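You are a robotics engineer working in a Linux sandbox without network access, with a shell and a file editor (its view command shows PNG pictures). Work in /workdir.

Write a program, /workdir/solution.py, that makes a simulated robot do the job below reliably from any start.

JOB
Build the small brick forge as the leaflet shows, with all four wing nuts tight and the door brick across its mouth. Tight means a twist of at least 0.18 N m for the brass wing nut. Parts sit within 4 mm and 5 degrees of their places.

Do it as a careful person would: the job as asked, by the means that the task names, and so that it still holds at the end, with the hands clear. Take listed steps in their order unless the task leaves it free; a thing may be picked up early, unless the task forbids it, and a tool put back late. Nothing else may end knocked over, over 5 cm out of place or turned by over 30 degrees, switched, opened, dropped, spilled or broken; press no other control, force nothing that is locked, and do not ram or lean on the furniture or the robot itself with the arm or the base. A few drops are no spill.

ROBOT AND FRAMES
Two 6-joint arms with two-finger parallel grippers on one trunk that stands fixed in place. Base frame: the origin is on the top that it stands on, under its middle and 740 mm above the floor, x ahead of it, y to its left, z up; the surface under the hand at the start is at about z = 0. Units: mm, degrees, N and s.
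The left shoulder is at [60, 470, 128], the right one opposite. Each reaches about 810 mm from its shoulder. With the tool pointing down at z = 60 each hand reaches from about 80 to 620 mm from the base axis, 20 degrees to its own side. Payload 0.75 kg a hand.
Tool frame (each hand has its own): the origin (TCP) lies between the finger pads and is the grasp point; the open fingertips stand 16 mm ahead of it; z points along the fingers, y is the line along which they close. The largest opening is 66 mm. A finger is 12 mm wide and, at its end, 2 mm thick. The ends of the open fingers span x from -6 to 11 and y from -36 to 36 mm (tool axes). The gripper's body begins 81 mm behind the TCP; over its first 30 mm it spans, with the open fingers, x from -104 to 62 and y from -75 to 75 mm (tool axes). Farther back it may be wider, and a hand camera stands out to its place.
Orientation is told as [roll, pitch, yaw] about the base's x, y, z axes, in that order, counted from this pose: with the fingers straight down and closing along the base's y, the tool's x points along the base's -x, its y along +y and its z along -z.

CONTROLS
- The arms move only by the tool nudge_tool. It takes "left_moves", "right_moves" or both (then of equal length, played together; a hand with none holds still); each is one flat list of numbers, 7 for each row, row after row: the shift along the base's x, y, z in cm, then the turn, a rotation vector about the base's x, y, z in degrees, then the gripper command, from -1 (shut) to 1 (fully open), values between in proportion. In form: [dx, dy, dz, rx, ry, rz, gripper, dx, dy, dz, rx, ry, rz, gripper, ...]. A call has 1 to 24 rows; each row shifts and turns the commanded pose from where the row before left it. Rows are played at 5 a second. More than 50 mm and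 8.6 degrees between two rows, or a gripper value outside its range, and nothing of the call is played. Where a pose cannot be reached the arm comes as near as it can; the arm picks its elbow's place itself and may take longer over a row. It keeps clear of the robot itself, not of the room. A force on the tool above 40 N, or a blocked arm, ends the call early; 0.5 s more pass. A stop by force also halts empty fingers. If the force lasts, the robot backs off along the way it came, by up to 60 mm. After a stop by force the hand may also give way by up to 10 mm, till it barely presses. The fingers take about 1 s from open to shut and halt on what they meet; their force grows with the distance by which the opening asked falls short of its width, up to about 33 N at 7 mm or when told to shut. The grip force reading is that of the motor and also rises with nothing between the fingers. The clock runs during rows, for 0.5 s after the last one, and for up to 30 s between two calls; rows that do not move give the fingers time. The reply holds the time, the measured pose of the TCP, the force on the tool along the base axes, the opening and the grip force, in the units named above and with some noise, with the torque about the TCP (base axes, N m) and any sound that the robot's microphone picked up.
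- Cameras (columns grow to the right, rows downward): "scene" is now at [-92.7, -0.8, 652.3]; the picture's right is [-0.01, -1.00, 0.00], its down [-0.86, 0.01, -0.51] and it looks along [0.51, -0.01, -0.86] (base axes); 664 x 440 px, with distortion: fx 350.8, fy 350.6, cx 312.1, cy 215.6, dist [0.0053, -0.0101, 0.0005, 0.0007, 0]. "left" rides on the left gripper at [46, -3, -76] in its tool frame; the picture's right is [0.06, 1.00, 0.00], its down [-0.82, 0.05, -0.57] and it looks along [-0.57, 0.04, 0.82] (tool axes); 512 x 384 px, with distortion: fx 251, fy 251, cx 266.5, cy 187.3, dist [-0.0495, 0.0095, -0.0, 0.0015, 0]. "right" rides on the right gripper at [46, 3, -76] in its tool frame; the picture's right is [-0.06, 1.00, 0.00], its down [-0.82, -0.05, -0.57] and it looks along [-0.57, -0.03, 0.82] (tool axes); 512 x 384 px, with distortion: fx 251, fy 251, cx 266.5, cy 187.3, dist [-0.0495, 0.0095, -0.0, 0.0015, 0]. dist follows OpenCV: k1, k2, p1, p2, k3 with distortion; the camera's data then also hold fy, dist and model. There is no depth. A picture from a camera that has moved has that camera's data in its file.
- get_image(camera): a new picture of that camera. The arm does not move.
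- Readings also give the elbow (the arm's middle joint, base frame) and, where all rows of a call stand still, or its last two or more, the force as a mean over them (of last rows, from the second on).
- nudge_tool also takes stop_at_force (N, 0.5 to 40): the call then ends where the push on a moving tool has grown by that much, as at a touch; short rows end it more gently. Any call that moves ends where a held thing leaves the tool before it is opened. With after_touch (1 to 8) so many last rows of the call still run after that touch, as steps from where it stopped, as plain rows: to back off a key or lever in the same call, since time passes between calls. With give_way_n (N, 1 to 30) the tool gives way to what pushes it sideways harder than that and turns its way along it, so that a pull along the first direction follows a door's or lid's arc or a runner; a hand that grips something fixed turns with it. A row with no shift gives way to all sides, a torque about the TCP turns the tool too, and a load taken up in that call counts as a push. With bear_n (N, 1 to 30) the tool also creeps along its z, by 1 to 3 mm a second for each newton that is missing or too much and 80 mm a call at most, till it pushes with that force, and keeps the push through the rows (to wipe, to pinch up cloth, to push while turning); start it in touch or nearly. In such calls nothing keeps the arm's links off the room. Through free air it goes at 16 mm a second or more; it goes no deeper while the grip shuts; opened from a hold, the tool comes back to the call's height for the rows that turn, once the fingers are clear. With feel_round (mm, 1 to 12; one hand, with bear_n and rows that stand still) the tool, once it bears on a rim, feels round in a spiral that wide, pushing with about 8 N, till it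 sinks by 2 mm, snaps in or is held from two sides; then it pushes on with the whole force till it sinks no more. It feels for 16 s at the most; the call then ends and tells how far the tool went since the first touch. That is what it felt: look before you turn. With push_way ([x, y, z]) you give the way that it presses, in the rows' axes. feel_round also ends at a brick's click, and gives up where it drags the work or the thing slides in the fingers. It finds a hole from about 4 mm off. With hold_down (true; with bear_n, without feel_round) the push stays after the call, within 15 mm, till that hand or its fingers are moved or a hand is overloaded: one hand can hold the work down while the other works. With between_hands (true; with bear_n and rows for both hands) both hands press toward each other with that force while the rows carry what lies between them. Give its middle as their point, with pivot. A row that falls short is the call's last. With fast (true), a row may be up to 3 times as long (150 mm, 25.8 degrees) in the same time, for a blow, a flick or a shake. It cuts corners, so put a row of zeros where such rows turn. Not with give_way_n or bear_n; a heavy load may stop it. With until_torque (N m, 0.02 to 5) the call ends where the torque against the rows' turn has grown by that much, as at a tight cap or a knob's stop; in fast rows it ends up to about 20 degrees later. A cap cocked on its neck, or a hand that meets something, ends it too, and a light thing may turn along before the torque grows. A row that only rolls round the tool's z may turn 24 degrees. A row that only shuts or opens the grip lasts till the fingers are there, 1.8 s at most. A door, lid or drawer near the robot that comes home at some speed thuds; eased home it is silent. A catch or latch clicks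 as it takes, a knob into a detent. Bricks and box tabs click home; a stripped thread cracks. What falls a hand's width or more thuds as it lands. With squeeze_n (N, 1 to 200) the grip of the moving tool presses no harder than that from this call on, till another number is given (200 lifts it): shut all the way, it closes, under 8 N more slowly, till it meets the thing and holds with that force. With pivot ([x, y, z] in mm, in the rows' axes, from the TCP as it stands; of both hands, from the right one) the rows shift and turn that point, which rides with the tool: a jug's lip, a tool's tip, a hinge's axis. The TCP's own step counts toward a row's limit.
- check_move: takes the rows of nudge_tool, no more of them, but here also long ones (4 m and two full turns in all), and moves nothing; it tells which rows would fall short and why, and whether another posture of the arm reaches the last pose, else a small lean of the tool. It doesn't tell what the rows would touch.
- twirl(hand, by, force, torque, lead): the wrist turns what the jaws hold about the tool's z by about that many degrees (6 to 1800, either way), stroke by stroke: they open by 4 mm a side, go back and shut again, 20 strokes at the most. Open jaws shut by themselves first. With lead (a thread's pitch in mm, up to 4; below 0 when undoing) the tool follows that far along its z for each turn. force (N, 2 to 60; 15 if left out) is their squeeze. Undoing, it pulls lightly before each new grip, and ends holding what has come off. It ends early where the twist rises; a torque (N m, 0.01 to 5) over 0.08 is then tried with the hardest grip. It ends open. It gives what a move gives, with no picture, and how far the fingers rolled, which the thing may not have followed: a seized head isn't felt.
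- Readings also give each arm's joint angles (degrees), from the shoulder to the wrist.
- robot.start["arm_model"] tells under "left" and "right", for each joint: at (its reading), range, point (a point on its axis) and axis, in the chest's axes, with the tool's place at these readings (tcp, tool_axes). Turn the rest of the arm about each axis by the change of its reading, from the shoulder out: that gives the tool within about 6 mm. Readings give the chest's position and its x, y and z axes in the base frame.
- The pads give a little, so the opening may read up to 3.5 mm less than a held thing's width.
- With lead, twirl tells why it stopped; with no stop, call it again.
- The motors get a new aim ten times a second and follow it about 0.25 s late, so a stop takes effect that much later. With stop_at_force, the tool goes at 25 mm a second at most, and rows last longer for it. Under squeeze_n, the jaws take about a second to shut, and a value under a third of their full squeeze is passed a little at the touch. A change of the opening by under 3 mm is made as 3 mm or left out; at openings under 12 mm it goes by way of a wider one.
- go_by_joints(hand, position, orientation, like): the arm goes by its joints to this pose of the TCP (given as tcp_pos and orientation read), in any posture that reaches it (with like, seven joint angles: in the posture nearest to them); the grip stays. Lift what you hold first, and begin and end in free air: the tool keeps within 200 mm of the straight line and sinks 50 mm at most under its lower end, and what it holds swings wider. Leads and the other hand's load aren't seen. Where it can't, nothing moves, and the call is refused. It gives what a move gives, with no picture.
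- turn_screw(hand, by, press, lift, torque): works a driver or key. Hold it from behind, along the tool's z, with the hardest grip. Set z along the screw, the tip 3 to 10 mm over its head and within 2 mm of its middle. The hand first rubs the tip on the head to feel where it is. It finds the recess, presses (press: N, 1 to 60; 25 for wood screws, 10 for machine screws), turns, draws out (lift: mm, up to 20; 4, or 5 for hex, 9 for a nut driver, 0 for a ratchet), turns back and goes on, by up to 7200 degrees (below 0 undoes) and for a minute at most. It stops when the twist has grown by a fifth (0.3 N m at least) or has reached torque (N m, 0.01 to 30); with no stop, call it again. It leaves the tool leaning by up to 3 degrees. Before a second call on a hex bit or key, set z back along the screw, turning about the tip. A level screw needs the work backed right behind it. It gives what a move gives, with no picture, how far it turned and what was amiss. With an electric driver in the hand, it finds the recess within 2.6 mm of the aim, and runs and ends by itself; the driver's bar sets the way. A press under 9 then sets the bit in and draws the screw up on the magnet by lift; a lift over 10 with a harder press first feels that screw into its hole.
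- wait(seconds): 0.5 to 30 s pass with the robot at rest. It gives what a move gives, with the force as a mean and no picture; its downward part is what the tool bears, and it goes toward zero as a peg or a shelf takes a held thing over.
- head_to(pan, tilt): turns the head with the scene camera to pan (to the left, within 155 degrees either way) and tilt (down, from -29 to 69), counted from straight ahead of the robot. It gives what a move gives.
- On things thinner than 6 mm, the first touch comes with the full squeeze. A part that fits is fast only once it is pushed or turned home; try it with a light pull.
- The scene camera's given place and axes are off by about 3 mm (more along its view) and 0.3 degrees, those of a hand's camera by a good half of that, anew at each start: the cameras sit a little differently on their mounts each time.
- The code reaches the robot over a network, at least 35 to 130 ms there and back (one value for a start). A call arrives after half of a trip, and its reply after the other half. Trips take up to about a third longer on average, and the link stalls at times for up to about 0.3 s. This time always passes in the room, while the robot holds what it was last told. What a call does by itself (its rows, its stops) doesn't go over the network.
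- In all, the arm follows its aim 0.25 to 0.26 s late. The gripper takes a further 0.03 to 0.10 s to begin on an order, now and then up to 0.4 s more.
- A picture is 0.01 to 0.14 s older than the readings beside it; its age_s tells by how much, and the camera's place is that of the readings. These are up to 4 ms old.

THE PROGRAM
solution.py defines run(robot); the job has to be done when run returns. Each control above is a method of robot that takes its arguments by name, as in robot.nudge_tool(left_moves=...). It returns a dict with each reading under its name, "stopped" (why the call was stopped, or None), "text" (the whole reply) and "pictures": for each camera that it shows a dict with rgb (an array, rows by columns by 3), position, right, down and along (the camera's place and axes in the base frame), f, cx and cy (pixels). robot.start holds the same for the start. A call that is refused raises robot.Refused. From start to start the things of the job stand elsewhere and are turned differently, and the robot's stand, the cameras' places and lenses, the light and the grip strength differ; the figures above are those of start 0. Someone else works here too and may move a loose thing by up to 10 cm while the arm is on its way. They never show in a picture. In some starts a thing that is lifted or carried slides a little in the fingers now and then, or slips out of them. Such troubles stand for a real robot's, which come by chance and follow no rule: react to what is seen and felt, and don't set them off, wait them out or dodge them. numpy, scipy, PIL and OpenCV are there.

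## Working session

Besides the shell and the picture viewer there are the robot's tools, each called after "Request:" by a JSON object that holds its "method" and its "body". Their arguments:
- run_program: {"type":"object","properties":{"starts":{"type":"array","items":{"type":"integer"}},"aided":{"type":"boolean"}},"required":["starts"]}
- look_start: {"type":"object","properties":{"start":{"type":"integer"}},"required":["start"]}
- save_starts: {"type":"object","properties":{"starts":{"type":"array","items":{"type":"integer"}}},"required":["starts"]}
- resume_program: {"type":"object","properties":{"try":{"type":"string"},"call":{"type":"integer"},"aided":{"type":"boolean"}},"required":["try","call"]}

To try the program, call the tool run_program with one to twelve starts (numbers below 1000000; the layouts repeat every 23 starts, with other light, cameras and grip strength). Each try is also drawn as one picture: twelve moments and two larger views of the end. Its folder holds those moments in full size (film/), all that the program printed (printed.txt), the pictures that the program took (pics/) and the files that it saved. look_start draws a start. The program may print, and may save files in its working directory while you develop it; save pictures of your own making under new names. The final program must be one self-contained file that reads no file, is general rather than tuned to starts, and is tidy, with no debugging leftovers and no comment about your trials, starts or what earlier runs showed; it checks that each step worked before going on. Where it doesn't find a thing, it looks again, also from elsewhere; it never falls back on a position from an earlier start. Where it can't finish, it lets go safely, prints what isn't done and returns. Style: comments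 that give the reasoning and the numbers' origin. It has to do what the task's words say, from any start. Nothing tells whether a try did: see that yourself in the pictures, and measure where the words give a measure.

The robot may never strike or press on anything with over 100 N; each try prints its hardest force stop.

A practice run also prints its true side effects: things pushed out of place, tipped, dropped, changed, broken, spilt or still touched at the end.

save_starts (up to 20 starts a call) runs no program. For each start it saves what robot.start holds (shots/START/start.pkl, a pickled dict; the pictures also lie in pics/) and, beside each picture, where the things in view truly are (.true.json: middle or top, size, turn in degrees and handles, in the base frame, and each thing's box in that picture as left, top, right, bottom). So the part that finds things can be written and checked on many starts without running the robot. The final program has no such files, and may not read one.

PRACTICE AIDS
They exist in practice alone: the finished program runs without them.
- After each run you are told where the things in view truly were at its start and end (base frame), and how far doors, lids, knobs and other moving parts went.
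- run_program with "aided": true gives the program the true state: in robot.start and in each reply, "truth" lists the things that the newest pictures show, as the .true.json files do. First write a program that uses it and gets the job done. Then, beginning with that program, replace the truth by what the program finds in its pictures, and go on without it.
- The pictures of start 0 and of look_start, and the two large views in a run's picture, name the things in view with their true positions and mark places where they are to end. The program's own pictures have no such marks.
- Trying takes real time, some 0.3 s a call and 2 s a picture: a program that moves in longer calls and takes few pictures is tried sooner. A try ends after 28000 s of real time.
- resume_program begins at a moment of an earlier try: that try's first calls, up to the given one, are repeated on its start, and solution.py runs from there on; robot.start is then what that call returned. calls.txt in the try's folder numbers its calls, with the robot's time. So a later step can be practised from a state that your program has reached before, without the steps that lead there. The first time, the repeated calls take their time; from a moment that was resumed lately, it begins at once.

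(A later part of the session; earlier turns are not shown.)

```bash
cd /workdir; cat src/60_plan.py
```

```text
# ---------------------------------------------------------------------------
# Planning: grips, chains of pick and place, and paths that keep clear of everything known.
# ---------------------------------------------------------------------------

DOWN = turn(X, 180)  # a tool that points down, its camera towards +x
RACK = Shape([box((-48, 48), (-30, 30), (-14.5, -2.5), 12)])  # about a strap that lies on it
# The robot keeps its hands this far from its post and from the feet of its arms, as check_move tells.
KEEP_OUT = Shape([cone(6, 0, (0, 22), (70, 70), 20), shifted(cone(5, 0, (10, 560), (42, 42)), turn(Y, -13), 20)]
                 + [s for y in (470, -470) for s in (cone(60, y, (0, 25), (138, 138), 20), cone(60, y, (25, 180), (105, 105), 20),
                                                     box((-170, 0), (y - 80, y + 80), (0, 110), 20))])
BERTH = Shape([cone(0, 0, (0, 20), (190, 190), 20)])  # the room that is kept free for a hand to work in
HOVER = 50.0  # how far over its grip a hand stops to look
# Openings: the fingers stand either side of a nut's boss and push its wings, or pass round the wings.
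FORK, PAST_WINGS = 17.0, 42.0
FIRST_TURN = 45.0  # a thread takes within 30 degrees

# tool: its pose in the part's frame; width: what the fingers close on; spread: what they must clear on the way.
Grip = collections.namedtuple("Grip", "tool width spread cost")
# tool: the pose of the hand; opening: of the fingers there; drop: how far the part is let go over its place.
Stop = collections.namedtuple("Stop", "arm grip tool opening drop cost")
# A place in the forge or on the table. gate: the height over it from which the part has to be lined up.
Goal = collections.namedtuple("Goal", "T gate final")
# A push with shut fingers: the hand's pose before it, the stroke, and where the part is expected to end.
Shove = collections.namedtuple("Shove", "arm tool stroke outcome")


def grip_at(point, heading, lean, depth):
    """A tool over a point, which lies depth mm ahead of the TCP. It leans about the line of closing,
    towards its camera if lean is positive."""
    return pose(point) @ turn(Z, heading) @ turn(Y, lean) @ DOWN @ pose((0, 0, -depth))


def astride(foot, R):
    """A tool with the axes R whose fingers stand round the nut with this foot. Its axis goes through the
    top of the boss; the fingertips reach as low as they can and stay just clear of the strap as they turn."""
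    axis = R[:, 2]
    tips = max(foot[2] + 3, STRAP_TOP + 3.5 + 12.5 * norm(axis[:2]))
    return pose(foot + 8 * Z + axis * (tips - foot[2] - 8) / axis[2], R) @ pose(-TIPS)


def is_lying(kind, T):
    return abs(T[2, 2]) < 0.7 if kind is not NUT else T[2, 2] < 0.7


def is_askew(arm):
    """A nut that is held by its wing tips and has turned by some degrees goes on turning till it snaps out."""
    return arm.load.kind is NUT and abs(arm.load.local[1, 0]) < math.cos(6 * DEG)


@functools.lru_cache(None)
def grips(kind, lying):
    """The ways to hold a part. Upright costs least; a lean brings the wrist nearer to the shoulder."""
    found = []
    if kind is NUT and lying:
        # By the wing tips, with the lower corner of the fingertips down on the table; a finger between the
        # wings would wedge there. Where nothing else reaches, the fingers may stand a little askew.
        for heading, skew_by, lean in itertools.product((90, -90), (0, 12, -12), (0, 12, -12, 25, -25, 38, -38, 44, -44, 54, -54)):
            T = grip_at(move(NUT_LYING, (0, 0, 12)), heading + skew_by, lean, 13.5) @ pose((-2.5 * math.sin(lean * DEG), 0, 0))
            T = raised(T, 0.3 - move(T, [(6, 0, 16), (-6, 0, 16)])[:, 2].min())
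            cost = abs(lean) / 40 + (heading < 0) * 0.5 + (abs(lean) > 50) + abs(skew_by) / 3
            found.append(Grip(inv(NUT_LYING) @ T, 33, 33, cost))
    elif kind is NUT:
        # The pads cover the last 11 mm of the fingers; a wing tip that rides on their rear edge tilts the nut.
        found = [Grip(grip_at((0, 0, 12), heading, lean, 12), 33, 33, abs(lean) / 8)
                 for heading in (90, -90) for lean in (0, -8, 8, -16, 16, -24, 24)]
    elif kind is BURNER:  # by the tube between collar and bell, with the camera above so that it sees the foot
        found = [Grip(grip_at((0, 0, 79), heading, lean, 9.5), 21, 38, (lean + 60) ** 2 / 100)
                 for heading in range(0, 360, 15) for lean in (-60, -52, -68)]
    elif kind is DOOR:  # by the knob
        found = [Grip(grip_at((0, 0, 67), heading, lean, 9), 18.8, 18.8, abs(lean) / 25 + (lean > 0) * 0.5 + (heading % 180 != 90) * 0.3)
                 for heading in range(0, 360, 15) for lean in (0, -20, 20, -35, 35, -50, -62, -72)]
    elif lying:  # a brick on its side is taken near its upper edge, so that it can be tipped
        _, width, height = kind.shape.high - kind.shape.low
        found = [Grip(inv(kind.rests[1]) @ grip_at((0, 0, width - 8), heading, lean, 8), height, height, abs(lean) / 20)
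                 for heading in (0, 180) for lean in (0, -15, 15, -30, 30)]
    else:
        _, width, height = kind.shape.high - kind.shape.low
        # A part with holes is held off its middle, so that the camera looks straight down the nearer hole.
        aside = {WALL: 14, ROOF: 20, STRAP: 18}.get(kind, 0)
        # The fingertips end this far under the top: as low as the neighbours in the forge allow.
        sunk = {WALL: (24, 18), SHORT: (22, 17), SOCKET: (19,), STRAP: (7.5, 4.6)}.get(kind, (24,))
        depth = 13 if kind is STRAP else 8
        for heading, lean, tips in itertools.product((0, 180), (0, -8, 8, -12, 12, -17, 17, -25, 25, -35, 35, -45), sunk):
            T = turn(Z, heading) @ grip_at((aside, 0, height / 2 - tips + 16 - depth), 0, lean, depth)
            if kind is STRAP:
                T = raised(T, height / 2 - tips - move(T, [(6, 0, 16), (-6, 0, 16)])[:, 2].min())
            found.append(Grip(T, width, width, abs(lean) / (8 if kind is STRAP else 20) + (lean > 0) * 0.3 + (sunk[0] - tips) / 4))
    return sorted(found, key=lambda grip: grip.cost)


def forge_goal(kind, T):
    """The goal for a part whose place is T, with what stands in its way: rods, neighbours or the lip."""
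    foot = T[2, 3] + kind.shape.low[2]
    top = {SHORT: foot + 32, SOCKET: 134, BURNER: 158, DOOR: 46}.get(kind, ROD_TOP)
    return Goal(T, top - foot, True)


class Planner:
    def __init__(self, world):
        self.world = world
        self.mishaps = []  # (arm, pose of its tool) where something went wrong

    def obstacles(self, *but):
        found = [(t.shape, t.T) for t in self.world.known() if t not in but and t.parent not in self.world.arms]
        # A burner that was lost from sight may still stand there.
        found += [(t.shape, t.last_seen) for t in self.world.things if t.kind is BURNER and t.local is None and t.last_seen is not None]
        return found + [(RACK, T) for T in self.world.rack if not any(t.kind is STRAP for t in but)] + [(KEEP_OUT, np.eye(4))]

    def room(self, arm, q, opening, obstacles, enough, load=None, table=True):
        """The least distance of the hand, the forearm and a load (shape, pose in the hand) from the obstacles."""
        T = arm.tool_at(q)
        hand = gripper(round(opening))
        bodies = [(hand, T)] + ([(load[0], T @ load[1])] if load else [])
        room = enough
        for shape, at in bodies:
            heights = move(at, shape.corners)[:, 2]
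            if not table and heights.min() > -0.1:  # the fingertips may just reach it
                heights = heights[shape.corners[:, 2] < -70] - 3
            room = min(room, heights.min())
            for other in obstacles:
                room = min(room, clearance(shape, at, *other, enough))
        balls = arm.balls(q)[3:]
        room = min(room, balls[:, 2].min() - 45)
        for shape, at in obstacles:
            if norm(balls - move(at, shape.middle), axis=1).min() < shape.radius + 45 + enough:
                room = min(room, shape.distance(move(inv(at), balls)).min() - 45)
        return room

    def within(self, arm, T):
        """A quick test of whether the wrist can be near this pose at all."""
        return norm(T[:3, 3] - HAND * T[:3, 2] - arm.shoulder) < 612

    def strain(self, *postures):
        """A cost for working near the end of a joint's range, where there is little room to correct."""
        return max(np.clip(1 - np.minimum(q - LOW, HIGH - q) / [10, 8, 22, 20, 14, 15], 0, 1).sum() for q in postures) * 2

    def setback(self, arm, tool):
        """A cost for each time that something went wrong with the hand at about this pose."""
        return 2.0 * sum(other is arm and max(gap(tool, T)) < 10 for other, T in self.mishaps)

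    def take_hold(self, arm, kind, T, grip, obstacles):
        """The stop at which an arm can take a part at T with this grip, or None."""
        tool = T @ grip.tool
        postures = self.within(arm, raised(tool, 20)) and [arm.reach(raised(tool, h)) for h in (0, HOVER - 15)]
        if not postures or any(q is None for q in postures):
            return None
        for penalty, extra in ((0, 20), (0.3, 12), (1.0, 7)):
            opening = min(OPEN, grip.spread + extra)
            if self.room(arm, postures[0], opening, obstacles, 8, table=False) > (5 if extra > 7 else 1.5):
                middle = arm.angles_for(raised(tool, 17))
                if min(self.room(arm, q, opening, obstacles, 8) for q in (middle, postures[1])) > 3:
                    return Stop(arm, grip, tool, opening, 0, grip.cost + penalty + self.strain(*postures) + self.setback(arm, tool))
        return None

    def set_in(self, arm, kind, goal, grip, obstacles, margin=2.4):
        """The stop at which an arm with this grip can let go of a part at a goal, or None."""
        tool = goal.T @ grip.tool
        entry = self.entry(kind, goal, tool)
        postures = self.within(arm, entry) and [arm.reach(tool), arm.reach(entry)]
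        if postures and kind is NUT and goal.final:
            postures.append(arm.reach(about(goal.T, -FIRST_TURN - 5 * margin) @ raised(tool, goal.gate)))
        if not postures or any(q is None for q in postures):
            return None
        opening = min(OPEN, grip.spread + (7 if kind is DOOR else 9))
        # Where the hand would meet the rods, or its fingertips what lies under a strap, it lets go a little early.
        most = {WALL: 15, SHORT: 15, STRAP: 9}.get(kind, 0) if goal.final else 13
        for drop in (0, *range(3, most + 1, 2)):
            q = arm.reach(raised(tool, drop))
            if q is not None and self.room(arm, q, opening, obstacles, 8, table=False) > (margin if goal.final else 6):
                way = [arm.angles_for(raised(tool, h)) for h in np.linspace(drop, entry[2, 3] - tool[2, 3], 4)[1:]]
                if min(self.room(arm, q, opening, obstacles, 8) for q in way) > margin:
                    cost = drop / (10 if kind in (WALL, STRAP) else 5 if goal.final else 1)
                    return Stop(arm, grip, tool, opening, drop, cost + self.strain(*postures) + self.setback(arm, tool))
        return None

    def entry(self, kind, goal, tool):
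        """Where the way in begins: over everything that the part has to pass."""
        if kind is DOOR and goal.final:
            return pose(-18 * self.world.base.T[:3, 0]) @ raised(tool, 30)
        return raised(tool, goal.gate + (12 if kind in (NUT, SHORT) else 32 if kind is SOCKET and goal.final else 18))

    def turned(self, kind, goal):
        """The goal in each turn of the part that comes to the same."""
        if not goal.final:
            return [goal]
        angles = range(0, 360, 15) if kind in (NUT, BURNER) else (0, 180)
        return [goal._replace(T=goal.T @ turn(Z, angle)) for angle in angles]

    def picks(self, kind, T, obstacles, choices, most=None):
        stops = (self.take_hold(arm, kind, T, grip, obstacles) for arm, grip in choices)
        return sorted(itertools.islice(filter(None, stops), most), key=lambda stop: stop.cost)

    def holds(self, thing, obstacles, most):
        """The better ways to take a part where it lies."""
        choices = [(arm, grip) for grip in grips(thing.kind, is_lying(thing.kind, thing.T)) for arm in self.world.arms]
        return self.picks(thing.kind, thing.T, obstacles, choices, most)

    def aside(self, thing, reserved):
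        """A way to put a part elsewhere on the table, clear of some reserved (shape, pose)."""
        obstacles = self.obstacles(thing)
        return self.relay(thing, self.holds(thing, obstacles, 30), [], obstacles + reserved)

    def endings(self, kind, goal, obstacles, margin=2.4):
        """The better ways to hold a part as it goes to its goal, each as (stop, turn of the goal)."""
        found, tried = [], {}
        for grip, arm in itertools.product(grips(kind, False), self.world.arms):
            if found and grip.cost > 2.5 + min(stop.cost + stop.grip.cost for stop, _ in found):
                break
            stops = []
            for end in self.turned(kind, goal):
                key = arm, tuple(np.round(end.T @ grip.tool, 2).ravel())  # other grips and turns give the same pose
                if key not in tried:
                    tried[key] = self.set_in(arm, kind, end, grip, obstacles, margin)
                if tried[key]:
                    stops.append((tried[key]._replace(grip=grip), end))
            found += sorted(stops, key=lambda pair: pair[0].cost)[:1]
        return found

    def route(self, thing, goal):
        """The first pick and place of the cheapest way to bring a part to its goal: (cost, pick, goal, place)."""
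        kind, obstacles = thing.kind, self.obstacles(thing)
        endings = self.endings(kind, goal, obstacles) or self.endings(kind, goal, obstacles, 1.5)
        onward = [(stop.arm, stop.grip, stop.cost) for stop, _ in endings]
        if thing.parent in self.world.arms:
            pick = self.as_held(thing.parent)
            direct = [(place.cost, pick, end, place) for end in self.turned(kind, goal)
                      for place in [self.set_in(pick.arm, kind, end, pick.grip, obstacles, 1.0)] if place]
            if direct and not is_askew(pick.arm) and thing.failures % 3 != 2:  # a grip that has failed twice is changed
                return min(direct, key=lambda way: way[0])
            return self.relay(thing, [pick], onward, obstacles)
        if not endings:
            return None
        lying = is_lying(kind, thing.T)
        direct = [(pick.cost + place.cost, pick, end, place) for place, end in ([] if lying and kind.righted is not None else endings)
                  for pick in self.picks(kind, thing.T, obstacles, [(place.arm, place.grip)])]
        best = min(direct, key=lambda way: way[0], default=None)
        if best and best[0] < 3 + min(grip.cost + cost for _, grip, cost in onward):
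            return best
        relay = self.relay(thing, self.holds(thing, obstacles, 30), onward, obstacles)
        return min(filter(None, (best, relay)), key=lambda way: way[0], default=None)

    def as_held(self, arm):
        return Stop(arm, arm.grip._replace(tool=inv(arm.load.local)), arm.T, 0, 0, 0)

    def relay(self, thing, picks, onward, obstacles):
        """A way to stand a part on the table for another grip. One that lies is taken with the hand leaning
        one way and let go with the opposite lean; where there is no room for that, it is first laid down elsewhere."""
        def from_above(T, grip):
            return T is not None and (T @ grip.tool)[2, 2] < -0.4
        kind, arms = thing.kind, self.world.arms
        if not onward or thing.parent in arms or is_lying(kind, thing.T):
            onward = onward + [(arm, grip, 2) for arm in arms for grip in grips(kind, False)[:2]]
        ways = [(kind.upright, kind.upright, onward), (kind.righted, kind.upright, onward)]
        if kind.righted is not None:
            lying = kind.rests[kind is not NUT]
            ways.append((raised(lying, 1), lying, [(arm, grip, 3) for arm in arms for grip in grips(kind, True)
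                                                   if from_above(kind.righted, grip) and any(arm is pick.arm for pick in picks)]))
        for let_go, rest, later in ways:
            ready = [pick for pick in picks if from_above(let_go, pick.grip)]
            way = ready and self.by_way_of_table(kind, thing.T, ready, let_go, rest, later, obstacles)
            if way:
                return way
        return None

    def fork(self, nut):
        """The arm and the tool's axes for screwing a nut down, leaning no more than the reach calls for."""
        rod, ways = np.r_[nut.T[:2, 3], ROD_TOP], []
        obstacles = self.obstacles(nut, *(thing for thing in self.world.forge() if thing.kind is not NUT))
        for arm, lean, aside in itertools.product(self.world.arms, range(0, 28, 2), (0, 30, -30)):
            T = grip_at(rod, heading_of(rod - arm.shoulder) + aside, -lean, 16)
            q = np.r_[arm.angles_for(T)[:5], 0]
            if (q > LOW).all() and (q < HIGH).all():
                cost = lean / 10 + abs(aside) / 60 + np.clip((48 - q[2]) / 12, 0, 3)
                ways.append((cost + self.strain(q) + self.setback(arm, pose(rod)), arm, q))
        for _, arm, q in sorted(ways, key=lambda way: way[0]):
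            if all(self.room(arm, np.r_[q[:5], roll], PAST_WINGS, obstacles, 12) > 10 for roll in range(-160, 121, 20)):
                return arm, arm.tool_at(q)[:3, :3]
        raise Trouble("no hand has room to turn the wing nut")

    def shove(self, thing):
        """The best of many pushes that move and turn a part, which no hand can take, till one can."""
        kind, random, obstacles = thing.kind, self.world.random, self.obstacles(thing)
        shape, lying, hand = kind.shape, is_lying(kind, thing.T), gripper(0)
        skin = move(thing.T, shape.skin)
        middle = move(thing.T, kind.core.mean(0))
        choices = [(arm, grip) for grip in grips(kind, lying) for arm in self.world.arms]
        before = [min(12, clearance(shape, thing.T, *other, 12) - 0.5) for other in obstacles]
        found = []
        for _ in range(4000):
            arm, way = self.world.arms[random.integers(2)], rot(Z * random.uniform(-math.pi, math.pi))[:, 0]
            across, length = np.cross(Z, way), random.uniform(20, 60 if kind is NUT else 90)
            line = middle + across * random.uniform(-0.8, 0.8) * ((skin - middle) @ across).max() - np.outer(np.arange(shape.radius, 0, -1), way)
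            inside = shape.distance(move(inv(thing.T), line))
            first = (inside < 1).argmax()
            if inside[first] >= 1 or (kind is not NUT and inside[first - 1] - inside[first] < 0.85):
                continue  # it would miss, or slide along a face that it meets at over 30 degrees
            touch = line[first]
            lean = random.uniform(-45, 45)
            tool = grip_at(touch, random.uniform(0, 360), lean, 16)
            tool = raised(tool, max(1.5, middle[2] - 6) - move(tool, hand.corners)[:, 2].min())
            if not self.within(arm, raised(tool, 30)):
                continue
            # The leaning fingers overhang their tips, and touch that much sooner.
            back = next((b for b in range(8, 40, 4) if clearance(hand, pose(-b * way) @ tool, shape, thing.T, 6) > 5), None)
            # A part that slides on the table turns as if its friction acted at 0.55 of its radius.
            arm_of_push = (touch - middle) * [1, 1, 0]
            angle = np.cross(arm_of_push, way)[2] * length / ((0.55 * shape.radius) ** 2 + arm_of_push @ arm_of_push) / DEG
            if back is None or abs(angle) > 50:
                continue
            tool, stroke = pose(-back * way) @ tool, way * (length + 6)
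            postures = [arm.reach(pose(stroke * s + Z * h) @ tool) for s, h in ((0, 0), (0.5, 0), (1, 0), (0, 40), (1, 40))]
            if any(q is None for q in postures) or any(self.room(arm, q, 0, obstacles, 8, table=False) < 5 for q in postures):
                continue
            stages = [pose(way * length * s) @ about(pose(touch), angle * s) @ thing.T for s in (0.3, 0.6, 1)]
            if any(clearance(shape, T, *other, 12) < least for T in stages for other, least in zip(obstacles, before)):
                continue
            outcomes = [about(stages[-1], miss) @ stages[-1] for miss in np.array([-1, 0, 1]) * (30 if kind is NUT else 12)]
            cost = sum(min([8] + [stop.cost for stop in self.picks(kind, T, obstacles, choices, 2)]) for T in outcomes) / 3
            cost += max(0, min(norm(stages[-1][:3, 3] - a.shoulder) for a in self.world.arms) - 550) / 25
            found.append((cost + length / 100 + back / 10 + self.strain(*postures) + self.setback(arm, tool), Shove(arm, tool, stroke, stages[-1])))
            if len(found) == 50:
                break
        return min(found, key=lambda pair: pair[0])[1] if found else None

    def spots(self):
        """Poses on the table in random order."""
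        for _ in range(6000):
            x, y, yaw = self.world.random.uniform((70, -420, -180), (560, 420, 180))
            if self.world.random.random() < 0.6:  # both arms reach only the strip along the middle
                y /= 2
            yield flat(x, y, 0, yaw)

    def by_way_of_table(self, kind, T, picks, let_go, rest, onward, obstacles):
        """A spot on the table where one of these picks can put the part, for one of the onward grips to take it."""
        onward = sorted(onward, key=lambda choice: choice[1].cost + choice[2])
        best, tested = None, 0
        for spot in self.spots():
            there, goal = spot @ rest, Goal(spot @ let_go, 8, False)
            givers = [pick for pick in picks if self.within(pick.arm, raised(goal.T @ pick.grip.tool, 45))]
            takers = givers and [choice for choice in onward if self.within(choice[0], raised(there @ choice[1].tool, 50))]
            if not takers:
                continue
            cost = 2 + norm(spot[:2, 3] - T[:2, 3]) / 500
            if best and cost + givers[0].cost + takers[0][1].cost + takers[0][2] > best[0] - 0.1:
                continue
            room = min(clearance(kind.shape, there, *other, 40) for other in obstacles)
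            if room < (22 if kind is NUT else 10):
                continue
            cost += (40 - room) / 30
            give = next(((pick, stop) for pick in givers[:8]
                         for stop in [self.set_in(pick.arm, kind, goal, pick.grip, obstacles)] if stop), None)
            take = give and next((stop.cost + more for arm, grip, more in takers[:10]
                                  for stop in [self.take_hold(arm, kind, there, grip, obstacles)] if stop), None)
            if take is not None and (best is None or cost + give[0].cost + give[1].cost + take < best[0]):
                best = cost + give[0].cost + give[1].cost + take, give[0], goal, give[1]
            tested += 1
            if tested > (60 if best else 400):
                break
        return best

    def path(self, arm, goal, opening):
        """Joint angles that lead from where the arm is to a goal, 22 mm clear of everything but at the two ends."""
        obstacles = self.obstacles()
        for other in self.world.arms:
            if other is not arm:
                obstacles.append((gripper(OPEN), other.T))
        load = arm.load and (arm.load.shape, arm.load.local)
        ends = [(arm.tool_at(q)[:3, 3], min(22, self.room(arm, q, opening, obstacles, 22, load)) - 1.5) for q in (arm.q, goal)]

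        def free(a, b, most=22):
            count = math.ceil((np.abs(b - a) * DEG * [550, 550, 400, 220, 220, 120]).sum() / 22) + 1
            for s in sorted(np.linspace(0, 1, count), key=lambda s: abs(s - 0.5) * 7 % 1):
                q = a + s * (b - a)
                here = arm.tool_at(q)[:3, 3]
                need = min([most] + [room + 0.25 * max(0, norm(here - end) - 25) for end, room in ends])
                if self.room(arm, q, opening, obstacles, 22, load) < need - 0.01:
                    return False
            return True

        def over(q, height):
            """Straight up from q; where the arm is too short for that, the wrist draws in as it rises."""
            T = raised(arm.tool_at(q), height)
            inward = unit((arm.shoulder - T[:3, 3]) * [1, 1, 0])
            tries = (arm.reach(twisted(T, np.r_[inward * pull, np.cross(Z, inward) * lean * DEG]))
                     for lean, pull in ((0, 0), (5, 0), (10, 0), (16, 0), (22, 10), (25, 40), (25, 90)))
            return next((up for up in tries if up is not None), q)

        if free(arm.q, goal):
            return [goal]
        starts, finishes = [[arm.q]], [[goal]]
        for height in (30, 60, 95, 135, 180):
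            for ways, (_, room) in zip((starts, finishes), ends):
                up = over(ways[0][0], height)
                if free(ways[-1][-1], up, min(room, 10)):
                    ways.append(ways[-1] + [up])
            for a, b in itertools.product(starts[-2:], finishes[-2:]):
                if free(a[-1], b[-1]):
                    return a[1:] + b[::-1]
        for _ in range(150):
            a, b = (ways[self.world.random.integers(len(ways))] for ways in (starts, finishes))
            via = a[-1] + (b[-1] - a[-1]) * self.world.random.random() + self.world.random.normal(size=6) * [15, 12, 15, 10, 10, 30]
            via = np.clip(via - [0, 12, 0, 0, 0, 0], LOW, HIGH)
            if free(a[-1], via) and free(via, b[-1]):
                return a[1:] + [via] + b[::-1]
        raise Trouble(f"no clear path for the {arm.side} arm")
```

```bash
cd /workdir; cat src/70_job.py src/80_steps.py
```

```text
# ---------------------------------------------------------------------------
# Moving the hands through free air, and keeping track of where things are.
# ---------------------------------------------------------------------------

# How a part may sit in the fingers, in the tool's axes: the pads fix it across, but not along them.
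IN_HAND = spread((1.5, 0.7, 1.5), (1.0, 2.5, 1.0))
CARRIED = spread((1.0, 0.1, 1.0), (0.3, 1.5, 0.3))
TWISTED = spread(0, (1.5, 0, 2.5))  # a nut held by its wing tips can also turn askew
SLID = spread((7, 1.5, 6), (3, 14, 3))


class Scout:
    def __init__(self, robot):
        self.robot = robot
        self.world = World(robot)
        self.plan = Planner(self.world)
        self.attempt = None  # the arm that is at work, and the pose that it makes for
        self.vanished = False  # whether a thing has gone from its place since the last survey

    def travel(self, arm, T, opening=None):
        """Takes a hand through free air to a pose."""
        goal = arm.reach(T)
        if goal is None:
            raise Trouble(f"the {arm.side} arm does not reach that far")
        if opening is not None:
            arm.opening = opening
        arm.follow(self.plan.path(arm, goal, arm.width if arm.load else max(arm.width, arm.opening)), 30 if arm.load else 42)

    def park(self, arm):
        side = np.sign(arm.shoulder[1])
        T = grip_at((230, 540 * side, 270), 180 + 25 * side, 0, 0)
        if gap(arm.T, T)[0] > 40 and not arm.load:
            self.travel(arm, T)

    def make_way(self, arm):
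        for other in self.world.arms:
            if other is not arm:
                self.park(other)

    def rise(self, arm, height):
        """Straight up by a height, or as much of it as the arm can."""
        heights = [h for h in np.linspace(height, 0, 9) if arm.reach(raised(arm.T, h)) is not None]
        if heights and heights[0] > 1:
            arm.follow(arm.line(raised(arm.T, heights[0])), 14)

    def lift_clear(self, arm, least):
        """Straight up till the hand and its load are free of rods, holder and neighbours."""
        obstacles, load = self.plan.obstacles(), arm.load and (arm.load.shape, arm.load.local)
        free = (h for h in range(least, 160, 8)
                if self.plan.room(arm, arm.angles_for(raised(arm.T, h)), arm.width, obstacles, 8, load) > 7)
        self.rise(arm, next(free, least))

    def missing(self):
        return [kind for kind in KINDS if len(self.world.known(kind)) < kind.count]

    def blends_in(self, load):
        """Over the base, whose colour it has, the door's edges are fainter than those of its shadow."""
        return load is not None and load.kind is DOOR and norm(load.T[:2, 3] - self.world.base.T[:2, 3]) < 150

    def look(self, arm):
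        """A picture from a hand. What it holds may have slid, and is then sought more widely."""
        world, load = self.world, arm.load
        if self.blends_in(load):
            load = None
        if load:
            world.loosen(load, CARRIED + (load.kind is NUT) * TWISTED)
        picture = world.look(arm.side)
        if load and picture.supports.get(load, 0) < 0.55:
            world.loosen(load, SLID)
            picture.supports.update(world.fit(picture, [load]))
        self.review(picture)
        return picture

    def review(self, picture):
        for thing in self.world.known():
            if thing.doubts and thing in picture.supports and thing.parent is None and thing is not self.world.base:
                self.refind(picture, thing)
        if NUT in self.missing():
            self.world.spot_nuts(picture)

    def refind(self, picture, thing):
        """Looks for a thing near where it was: someone may have moved it by 10 cm. If it is not
        found but its colour is still there, it stays in the map as something to keep clear of."""
        world, kind, was = self.world, thing.kind, thing.T
        world.lose(thing)
        if world.detect(picture, [kind], was[:3, 3], 120 + kind.shape.radius, usual=False):
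            return
        if world.tint(picture, kind, inv(picture.eye.T) @ was) > 0.5:
            world.set_down(thing, was, 3, 4)
        else:
            self.vanished = True

    def glance(self):
        """A picture from the head, to notice what has been moved."""
        self.review(self.world.look("scene"))
        if self.vanished or self.world.base.doubts:
            self.survey()

    def survey(self):
        """Three pictures from the head, with the arms out of the way. Clear finds go first, so that
        they can account for their pixels before the doubtful ones are weighed."""
        world, pictures = self.world, []
        for arm in world.arms:
            self.park(arm)
        for pan in (28, -28, 0):
            self.robot.head_to(pan=pan, tilt=55)
            pictures.insert(0, world.look("scene"))
            if world.base.doubts:
                self.refind_forge(pictures[0])
            for thing in world.known():
                if thing.doubts and thing.parent is None and thing is not world.base:
                    world.lose(thing)
        for kinds, least, usual in (([BASE, LEAFLET], 0.5, True), (KINDS, 0.75, True), (KINDS, 0.75, True), (KINDS, 0.62, False)):
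            for picture in pictures:
                world.recall(picture)
                world.detect(picture, [kind for kind in kinds if kind is not NUT], usual=usual, least=least)
        for picture in pictures:
            world.recall(picture)
            world.spot_nuts(picture)
        self.vanished = False

    def refind_forge(self, picture):
        """The forge is sought as a whole, in widening circles."""
        world, base = self.world, self.world.base
        was = base.T
        for mm, degrees in ((8, 3), (25, 8), (50, 15), (70, 25)):
            world.set_down(base, was, mm, degrees)
            if world.fit(picture, [thing for thing in world.forge() if thing.kind is not NUT]).get(base, 0) > 0.5:
                return
        world.set_down(base, was, 5, 3)

    def view(self, arm, point, height):
        """Shows a hand's camera a point from about a height over it."""
        for rise, lean, aside in itertools.product((0, 50), (0, -15, 15, -30, 30), (150, -150, 90, -90, 30, -30)):
            T = grip_at(point, heading_of(point - arm.shoulder) + aside, lean, 0)
            camera = T @ self.world.eyes[arm.side].local
            # The fingers hide the lower half of the picture, so the point is put above its middle.
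            sight = unit(camera[:3, 2] - 0.3 * camera[:3, 1])
            T = pose(point + sight * (height + rise + 76) / sight[2] - camera[:3, 3]) @ T
            q = arm.reach(T)
            if q is not None and self.plan.strain(q) < 1 and self.plan.room(arm, q, OPEN, self.plan.obstacles(), 35) >= 35:
                self.make_way(arm)
                self.travel(arm, T, OPEN)
                return self.look(arm)
        return None

    def view_by_either(self, point, *heights):
        """Like view, by the nearer hand that can."""
        arms = sorted(self.world.arms, key=lambda arm: norm(arm.shoulder - point))
        return next(filter(None, (self.view(arm, point, height) for height in heights for arm in arms)), None)

    def calibrate(self):
        """Each hand looks at its side of the table, which tells its errors before it comes near anything."""
        for arm in self.world.arms:
            side = np.sign(arm.shoulder[1])
            for x, y in ((280, 330), (420, 200), (260, 110)):
                picture = self.view(arm, np.array([x, side * y, 0.0]), 215)
                if picture:
                    self.world.detect(picture, [kind for kind in self.missing() if kind is not NUT], least=0.7)

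    def loose(self, kind):
        return [thing for thing in self.world.known(kind) if not thing.built_in]

    def look_for(self, point, kinds, usual=True):
        """Looks at a point of the table with a hand. Every look spots missing nuts by itself."""
        picture = self.view_by_either(point, 170)
        if picture:
            self.world.detect(picture, [kind for kind in kinds if kind is not NUT], usual=usual, least=0.7 if usual else 0.6)

    def seek(self, kind):
        """Looks for a missing part: from the head, then with the hands over the whole table."""
        self.survey()
        places = [np.array([x, y, 0.0]) for x in (120, 330, 540) for y in range(-600, 601, 200)]
        # What the head cannot see lies behind other things, most of all behind the forge.
        places.sort(key=lambda p: norm(p - self.world.base.T[:3, 3] - 170 * X) if self.world.known(BASE) else 0)
        for point in places:
            if self.loose(kind):
                return
            self.look_for(point, [kind], usual=False)
        if not self.loose(kind):
            raise Missing(f"no loose {kind.name} is to be seen")

    def inspect(self, thing):
        """Has a hand look closely at a part of which only the place is known."""
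        kind, spot = thing.kind, thing.T[:3, 3] * [1, 1, 0]
        picture = self.view_by_either(spot, *((60, 140) if kind is NUT else (150,)))
        self.world.lose(thing)
        if picture is None:
            raise Trouble(f"no hand gets to see the {kind.name}")
        if not self.world.detect(picture, [kind], spot, 20 + 1.2 * kind.shape.radius, usual=False):
            self.world.spot_nuts(picture)
            raise Trouble(f"the {kind.name} is not where it was seen")
# ---------------------------------------------------------------------------
# The job, step by step.
# ---------------------------------------------------------------------------


class Job(Hands):
    def __init__(self, robot):
        super().__init__(robot)
        self.parts = {}  # the part that was built in at each step
        self.done = set()

    def build(self):
        self.survey()
        if not self.world.known(BASE):
            self.seek(BASE)
        self.calibrate()
        if self.missing():  # the strip behind the base is hidden from the head
            self.look_for(self.world.base.T[:3, 3] + 150 * X, self.missing())
        for number in range(len(STEPS)):
            self.step(number)

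    def step(self, number):
        """Works at a step, by whatever the state of its part calls for, till it is done."""
        kind, place = STEPS[number]
        trouble, last, patience = None, "it is not in its place", 24
        while patience > 0:
            patience -= 1
            self.attempt = None
            try:
                if trouble:
                    trouble = None
                    self.recover()
                part = self.parts.get(number)
                if part and part.built_in:
                    if kind is NUT:
                        self.screw_down(part)
                    self.done.add(number)
                    return
                self.advance(number, kind, place)
            except (Trouble, self.robot.Refused) as error:
                trouble = last = error
                self.plan.mishaps += [self.attempt] if self.attempt else []
                patience -= 12 * isinstance(error, Missing)  # the whole table is searched twice at the most
        raise Trouble(f"gave up on the {kind.name}: {last}")

    def advance(self, number, kind, place):
        """Finds the part for a step, or brings it one pick and place nearer."""
        world = self.world
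        held = [arm.load for arm in world.arms if arm.load]
        if not held:
            self.glance()
            if self.rescue(number):
                return
        if not self.loose(kind):
            self.seek(kind)
        goal = forge_goal(kind, world.base.T @ place)
        if kind is BURNER:  # it goes where the hole has come to lie
            goal.T[:2, 3] = world.known(SOCKET)[0].T[:2, 3]
        for thing in held or sorted(self.loose(kind), key=lambda t: norm(t.T[:2, 3] - goal.T[:2, 3])):
            if thing.sketchy:
                self.inspect(thing)
                return
            way = self.plan.route(thing, goal)
            if way:
                if self.carry(thing, way):
                    self.parts[number] = thing
                    thing.built_in = True
                return
        for thing in self.loose(kind) if not held and kind is not BURNER else ():  # the burner would topple
            push = self.plan.shove(thing)
            if push:
                self.shove(thing, push)
                return
        raise Trouble(f"no way to bring the {kind.name} to its place")

    def to_come(self, first, last=None):
        """The shapes and poses of the parts of these steps, as they will stand in the forge."""
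        return [(kind.shape, self.world.base.T @ place) for kind, place in STEPS[first:last]]

    def rescue(self, number):
        """Takes away a part that the growing forge would wall in. Returns whether there was anything to do."""
        world, plan = self.world, self.plan
        due = {kind: step for step, (kind, _) in enumerate(STEPS)}
        for thing in world.known():
            # A hand spans 112 mm from its axis, so only what lies that near the base can be walled in.
            if (thing.built_in or due.get(thing.kind, 0) <= number or number >= due[STRAP]
                    or clearance(thing.shape, thing.T, BASE.shape, world.base.T, 110) >= 110):
                continue
            if thing.sketchy:
                self.inspect(thing)
                return True
            gone = [t for t in world.known() if not t.built_in and due.get(t.kind, len(STEPS)) < due[thing.kind]]
            later = plan.obstacles(thing, *gone) + self.to_come(number, min(due[thing.kind], due[STRAP] + 1))
            if all(stop.cost > 3.5 for stop in plan.holds(thing, later, 4)):
                way = plan.aside(thing, [(BERTH, world.base.T)])
                if way:
                    self.carry(thing, way)
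                    return True
        return False

    def carry(self, thing, way):
        """One pick and place. Returns whether the part is now in the forge."""
        _, pick, end, place = way
        base = self.world.base
        local = inv(base.T) @ end.T
        if thing is not pick.arm.load:
            self.pick(thing, pick)
        thing.failures += end.final or thing.failures % 3 == 2
        self.place(end._replace(T=base.T @ local) if end.final else end, place)
        if end.final and thing.kind is not NUT:
            self.check_place(pick.arm, thing, local)
        return end.final

    def check_place(self, arm, thing, local):
        """Looks whether a part that was let go sits in its place. It is first tried there, and only then sought around it."""
        world, free = self.world, thing.kind in (SHORT, SOCKET, DOOR)
        near, wide = spread((1.5, 1.5, 0.4), (0.3, 0.3, 1.5)) * (1 if free else 0.25), spread((6, 6, 6), (4, 4, 6))
        for attempt in range(2):
            world.set(thing, world.base.T @ local, near, world.base)
            picture = self.look(arm) if attempt == 0 else self.view_by_either(thing.T[:3, 3], 90) or self.look(arm)
            support = picture.supports.get(thing, 0)
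            if support < 0.55:
                world.set(thing, world.base.T @ local, wide, world.base)
                if world.fit(picture, [thing]).get(thing, 0) < max(0.55, support + 0.2):
                    continue
            far, angle = gap(thing.local, local)
            if far < (2.6 if thing.kind is DOOR else 3.2) and (angle < 4 or thing.kind is BURNER):
                return
            if attempt:
                raise Trouble(f"the {thing.kind.name} sits {far:.1f} mm and {angle:.1f} degrees off")
        if support < 0.3:
            world.lose(thing)
            self.vanished = True
            raise Trouble(f"the {thing.kind.name} does not show in its place")
        world.set(thing, world.base.T @ local, near, world.base)

    def recover(self):
        """Frees the hands after something went wrong, and finds out what they still hold."""
        world = self.world
        for arm in world.arms:
            arm.call("wait", seconds=0.5)
            thing = arm.load
            if thing and arm.is_empty():
                world.set_down(thing, flat(*thing.T[:2, 3], 0, yaw_of(thing.T)) @ thing.kind.upright, 20, 20)
                thing.sketchy, arm.load = True, None
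            if not arm.load and arm.width < 24:
                arm.set_opening(30)
            self.lift_clear(arm, 0)
            if self.vanished:  # it may now stand anywhere near, up to the burner's height
                self.rise(arm, max(0.0, 165 - move(arm.T, TIPS)[2]))
        if world.base.doubts:
            self.survey()

    def finish(self):
        """Puts down what a hand still holds, takes the hands away and tells how things stand."""
        for arm in self.world.arms:
            try:
                if arm.load:
                    way = self.plan.relay(arm.load, [self.plan.as_held(arm)], [], self.plan.obstacles(arm.load))
                    if way:
                        self.place(*way[2:])
                self.lift_clear(arm, 0)
                self.park(arm)
            except (Trouble, self.robot.Refused) as trouble:
                print(f"The {arm.side} hand could not be cleared: {trouble}.")
        left = [STEPS[number][0].name for number in range(len(STEPS)) if number not in self.done]
        print("Not done: " + ", ".join(left) + "." if left else "The forge is built and its wing nuts are tight.")


def run(robot):
    job = Job(robot)
    try:
        job.build()
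    except (Trouble, robot.Refused) as trouble:
        print(f"Stopped: {trouble}.")
    job.finish()
```

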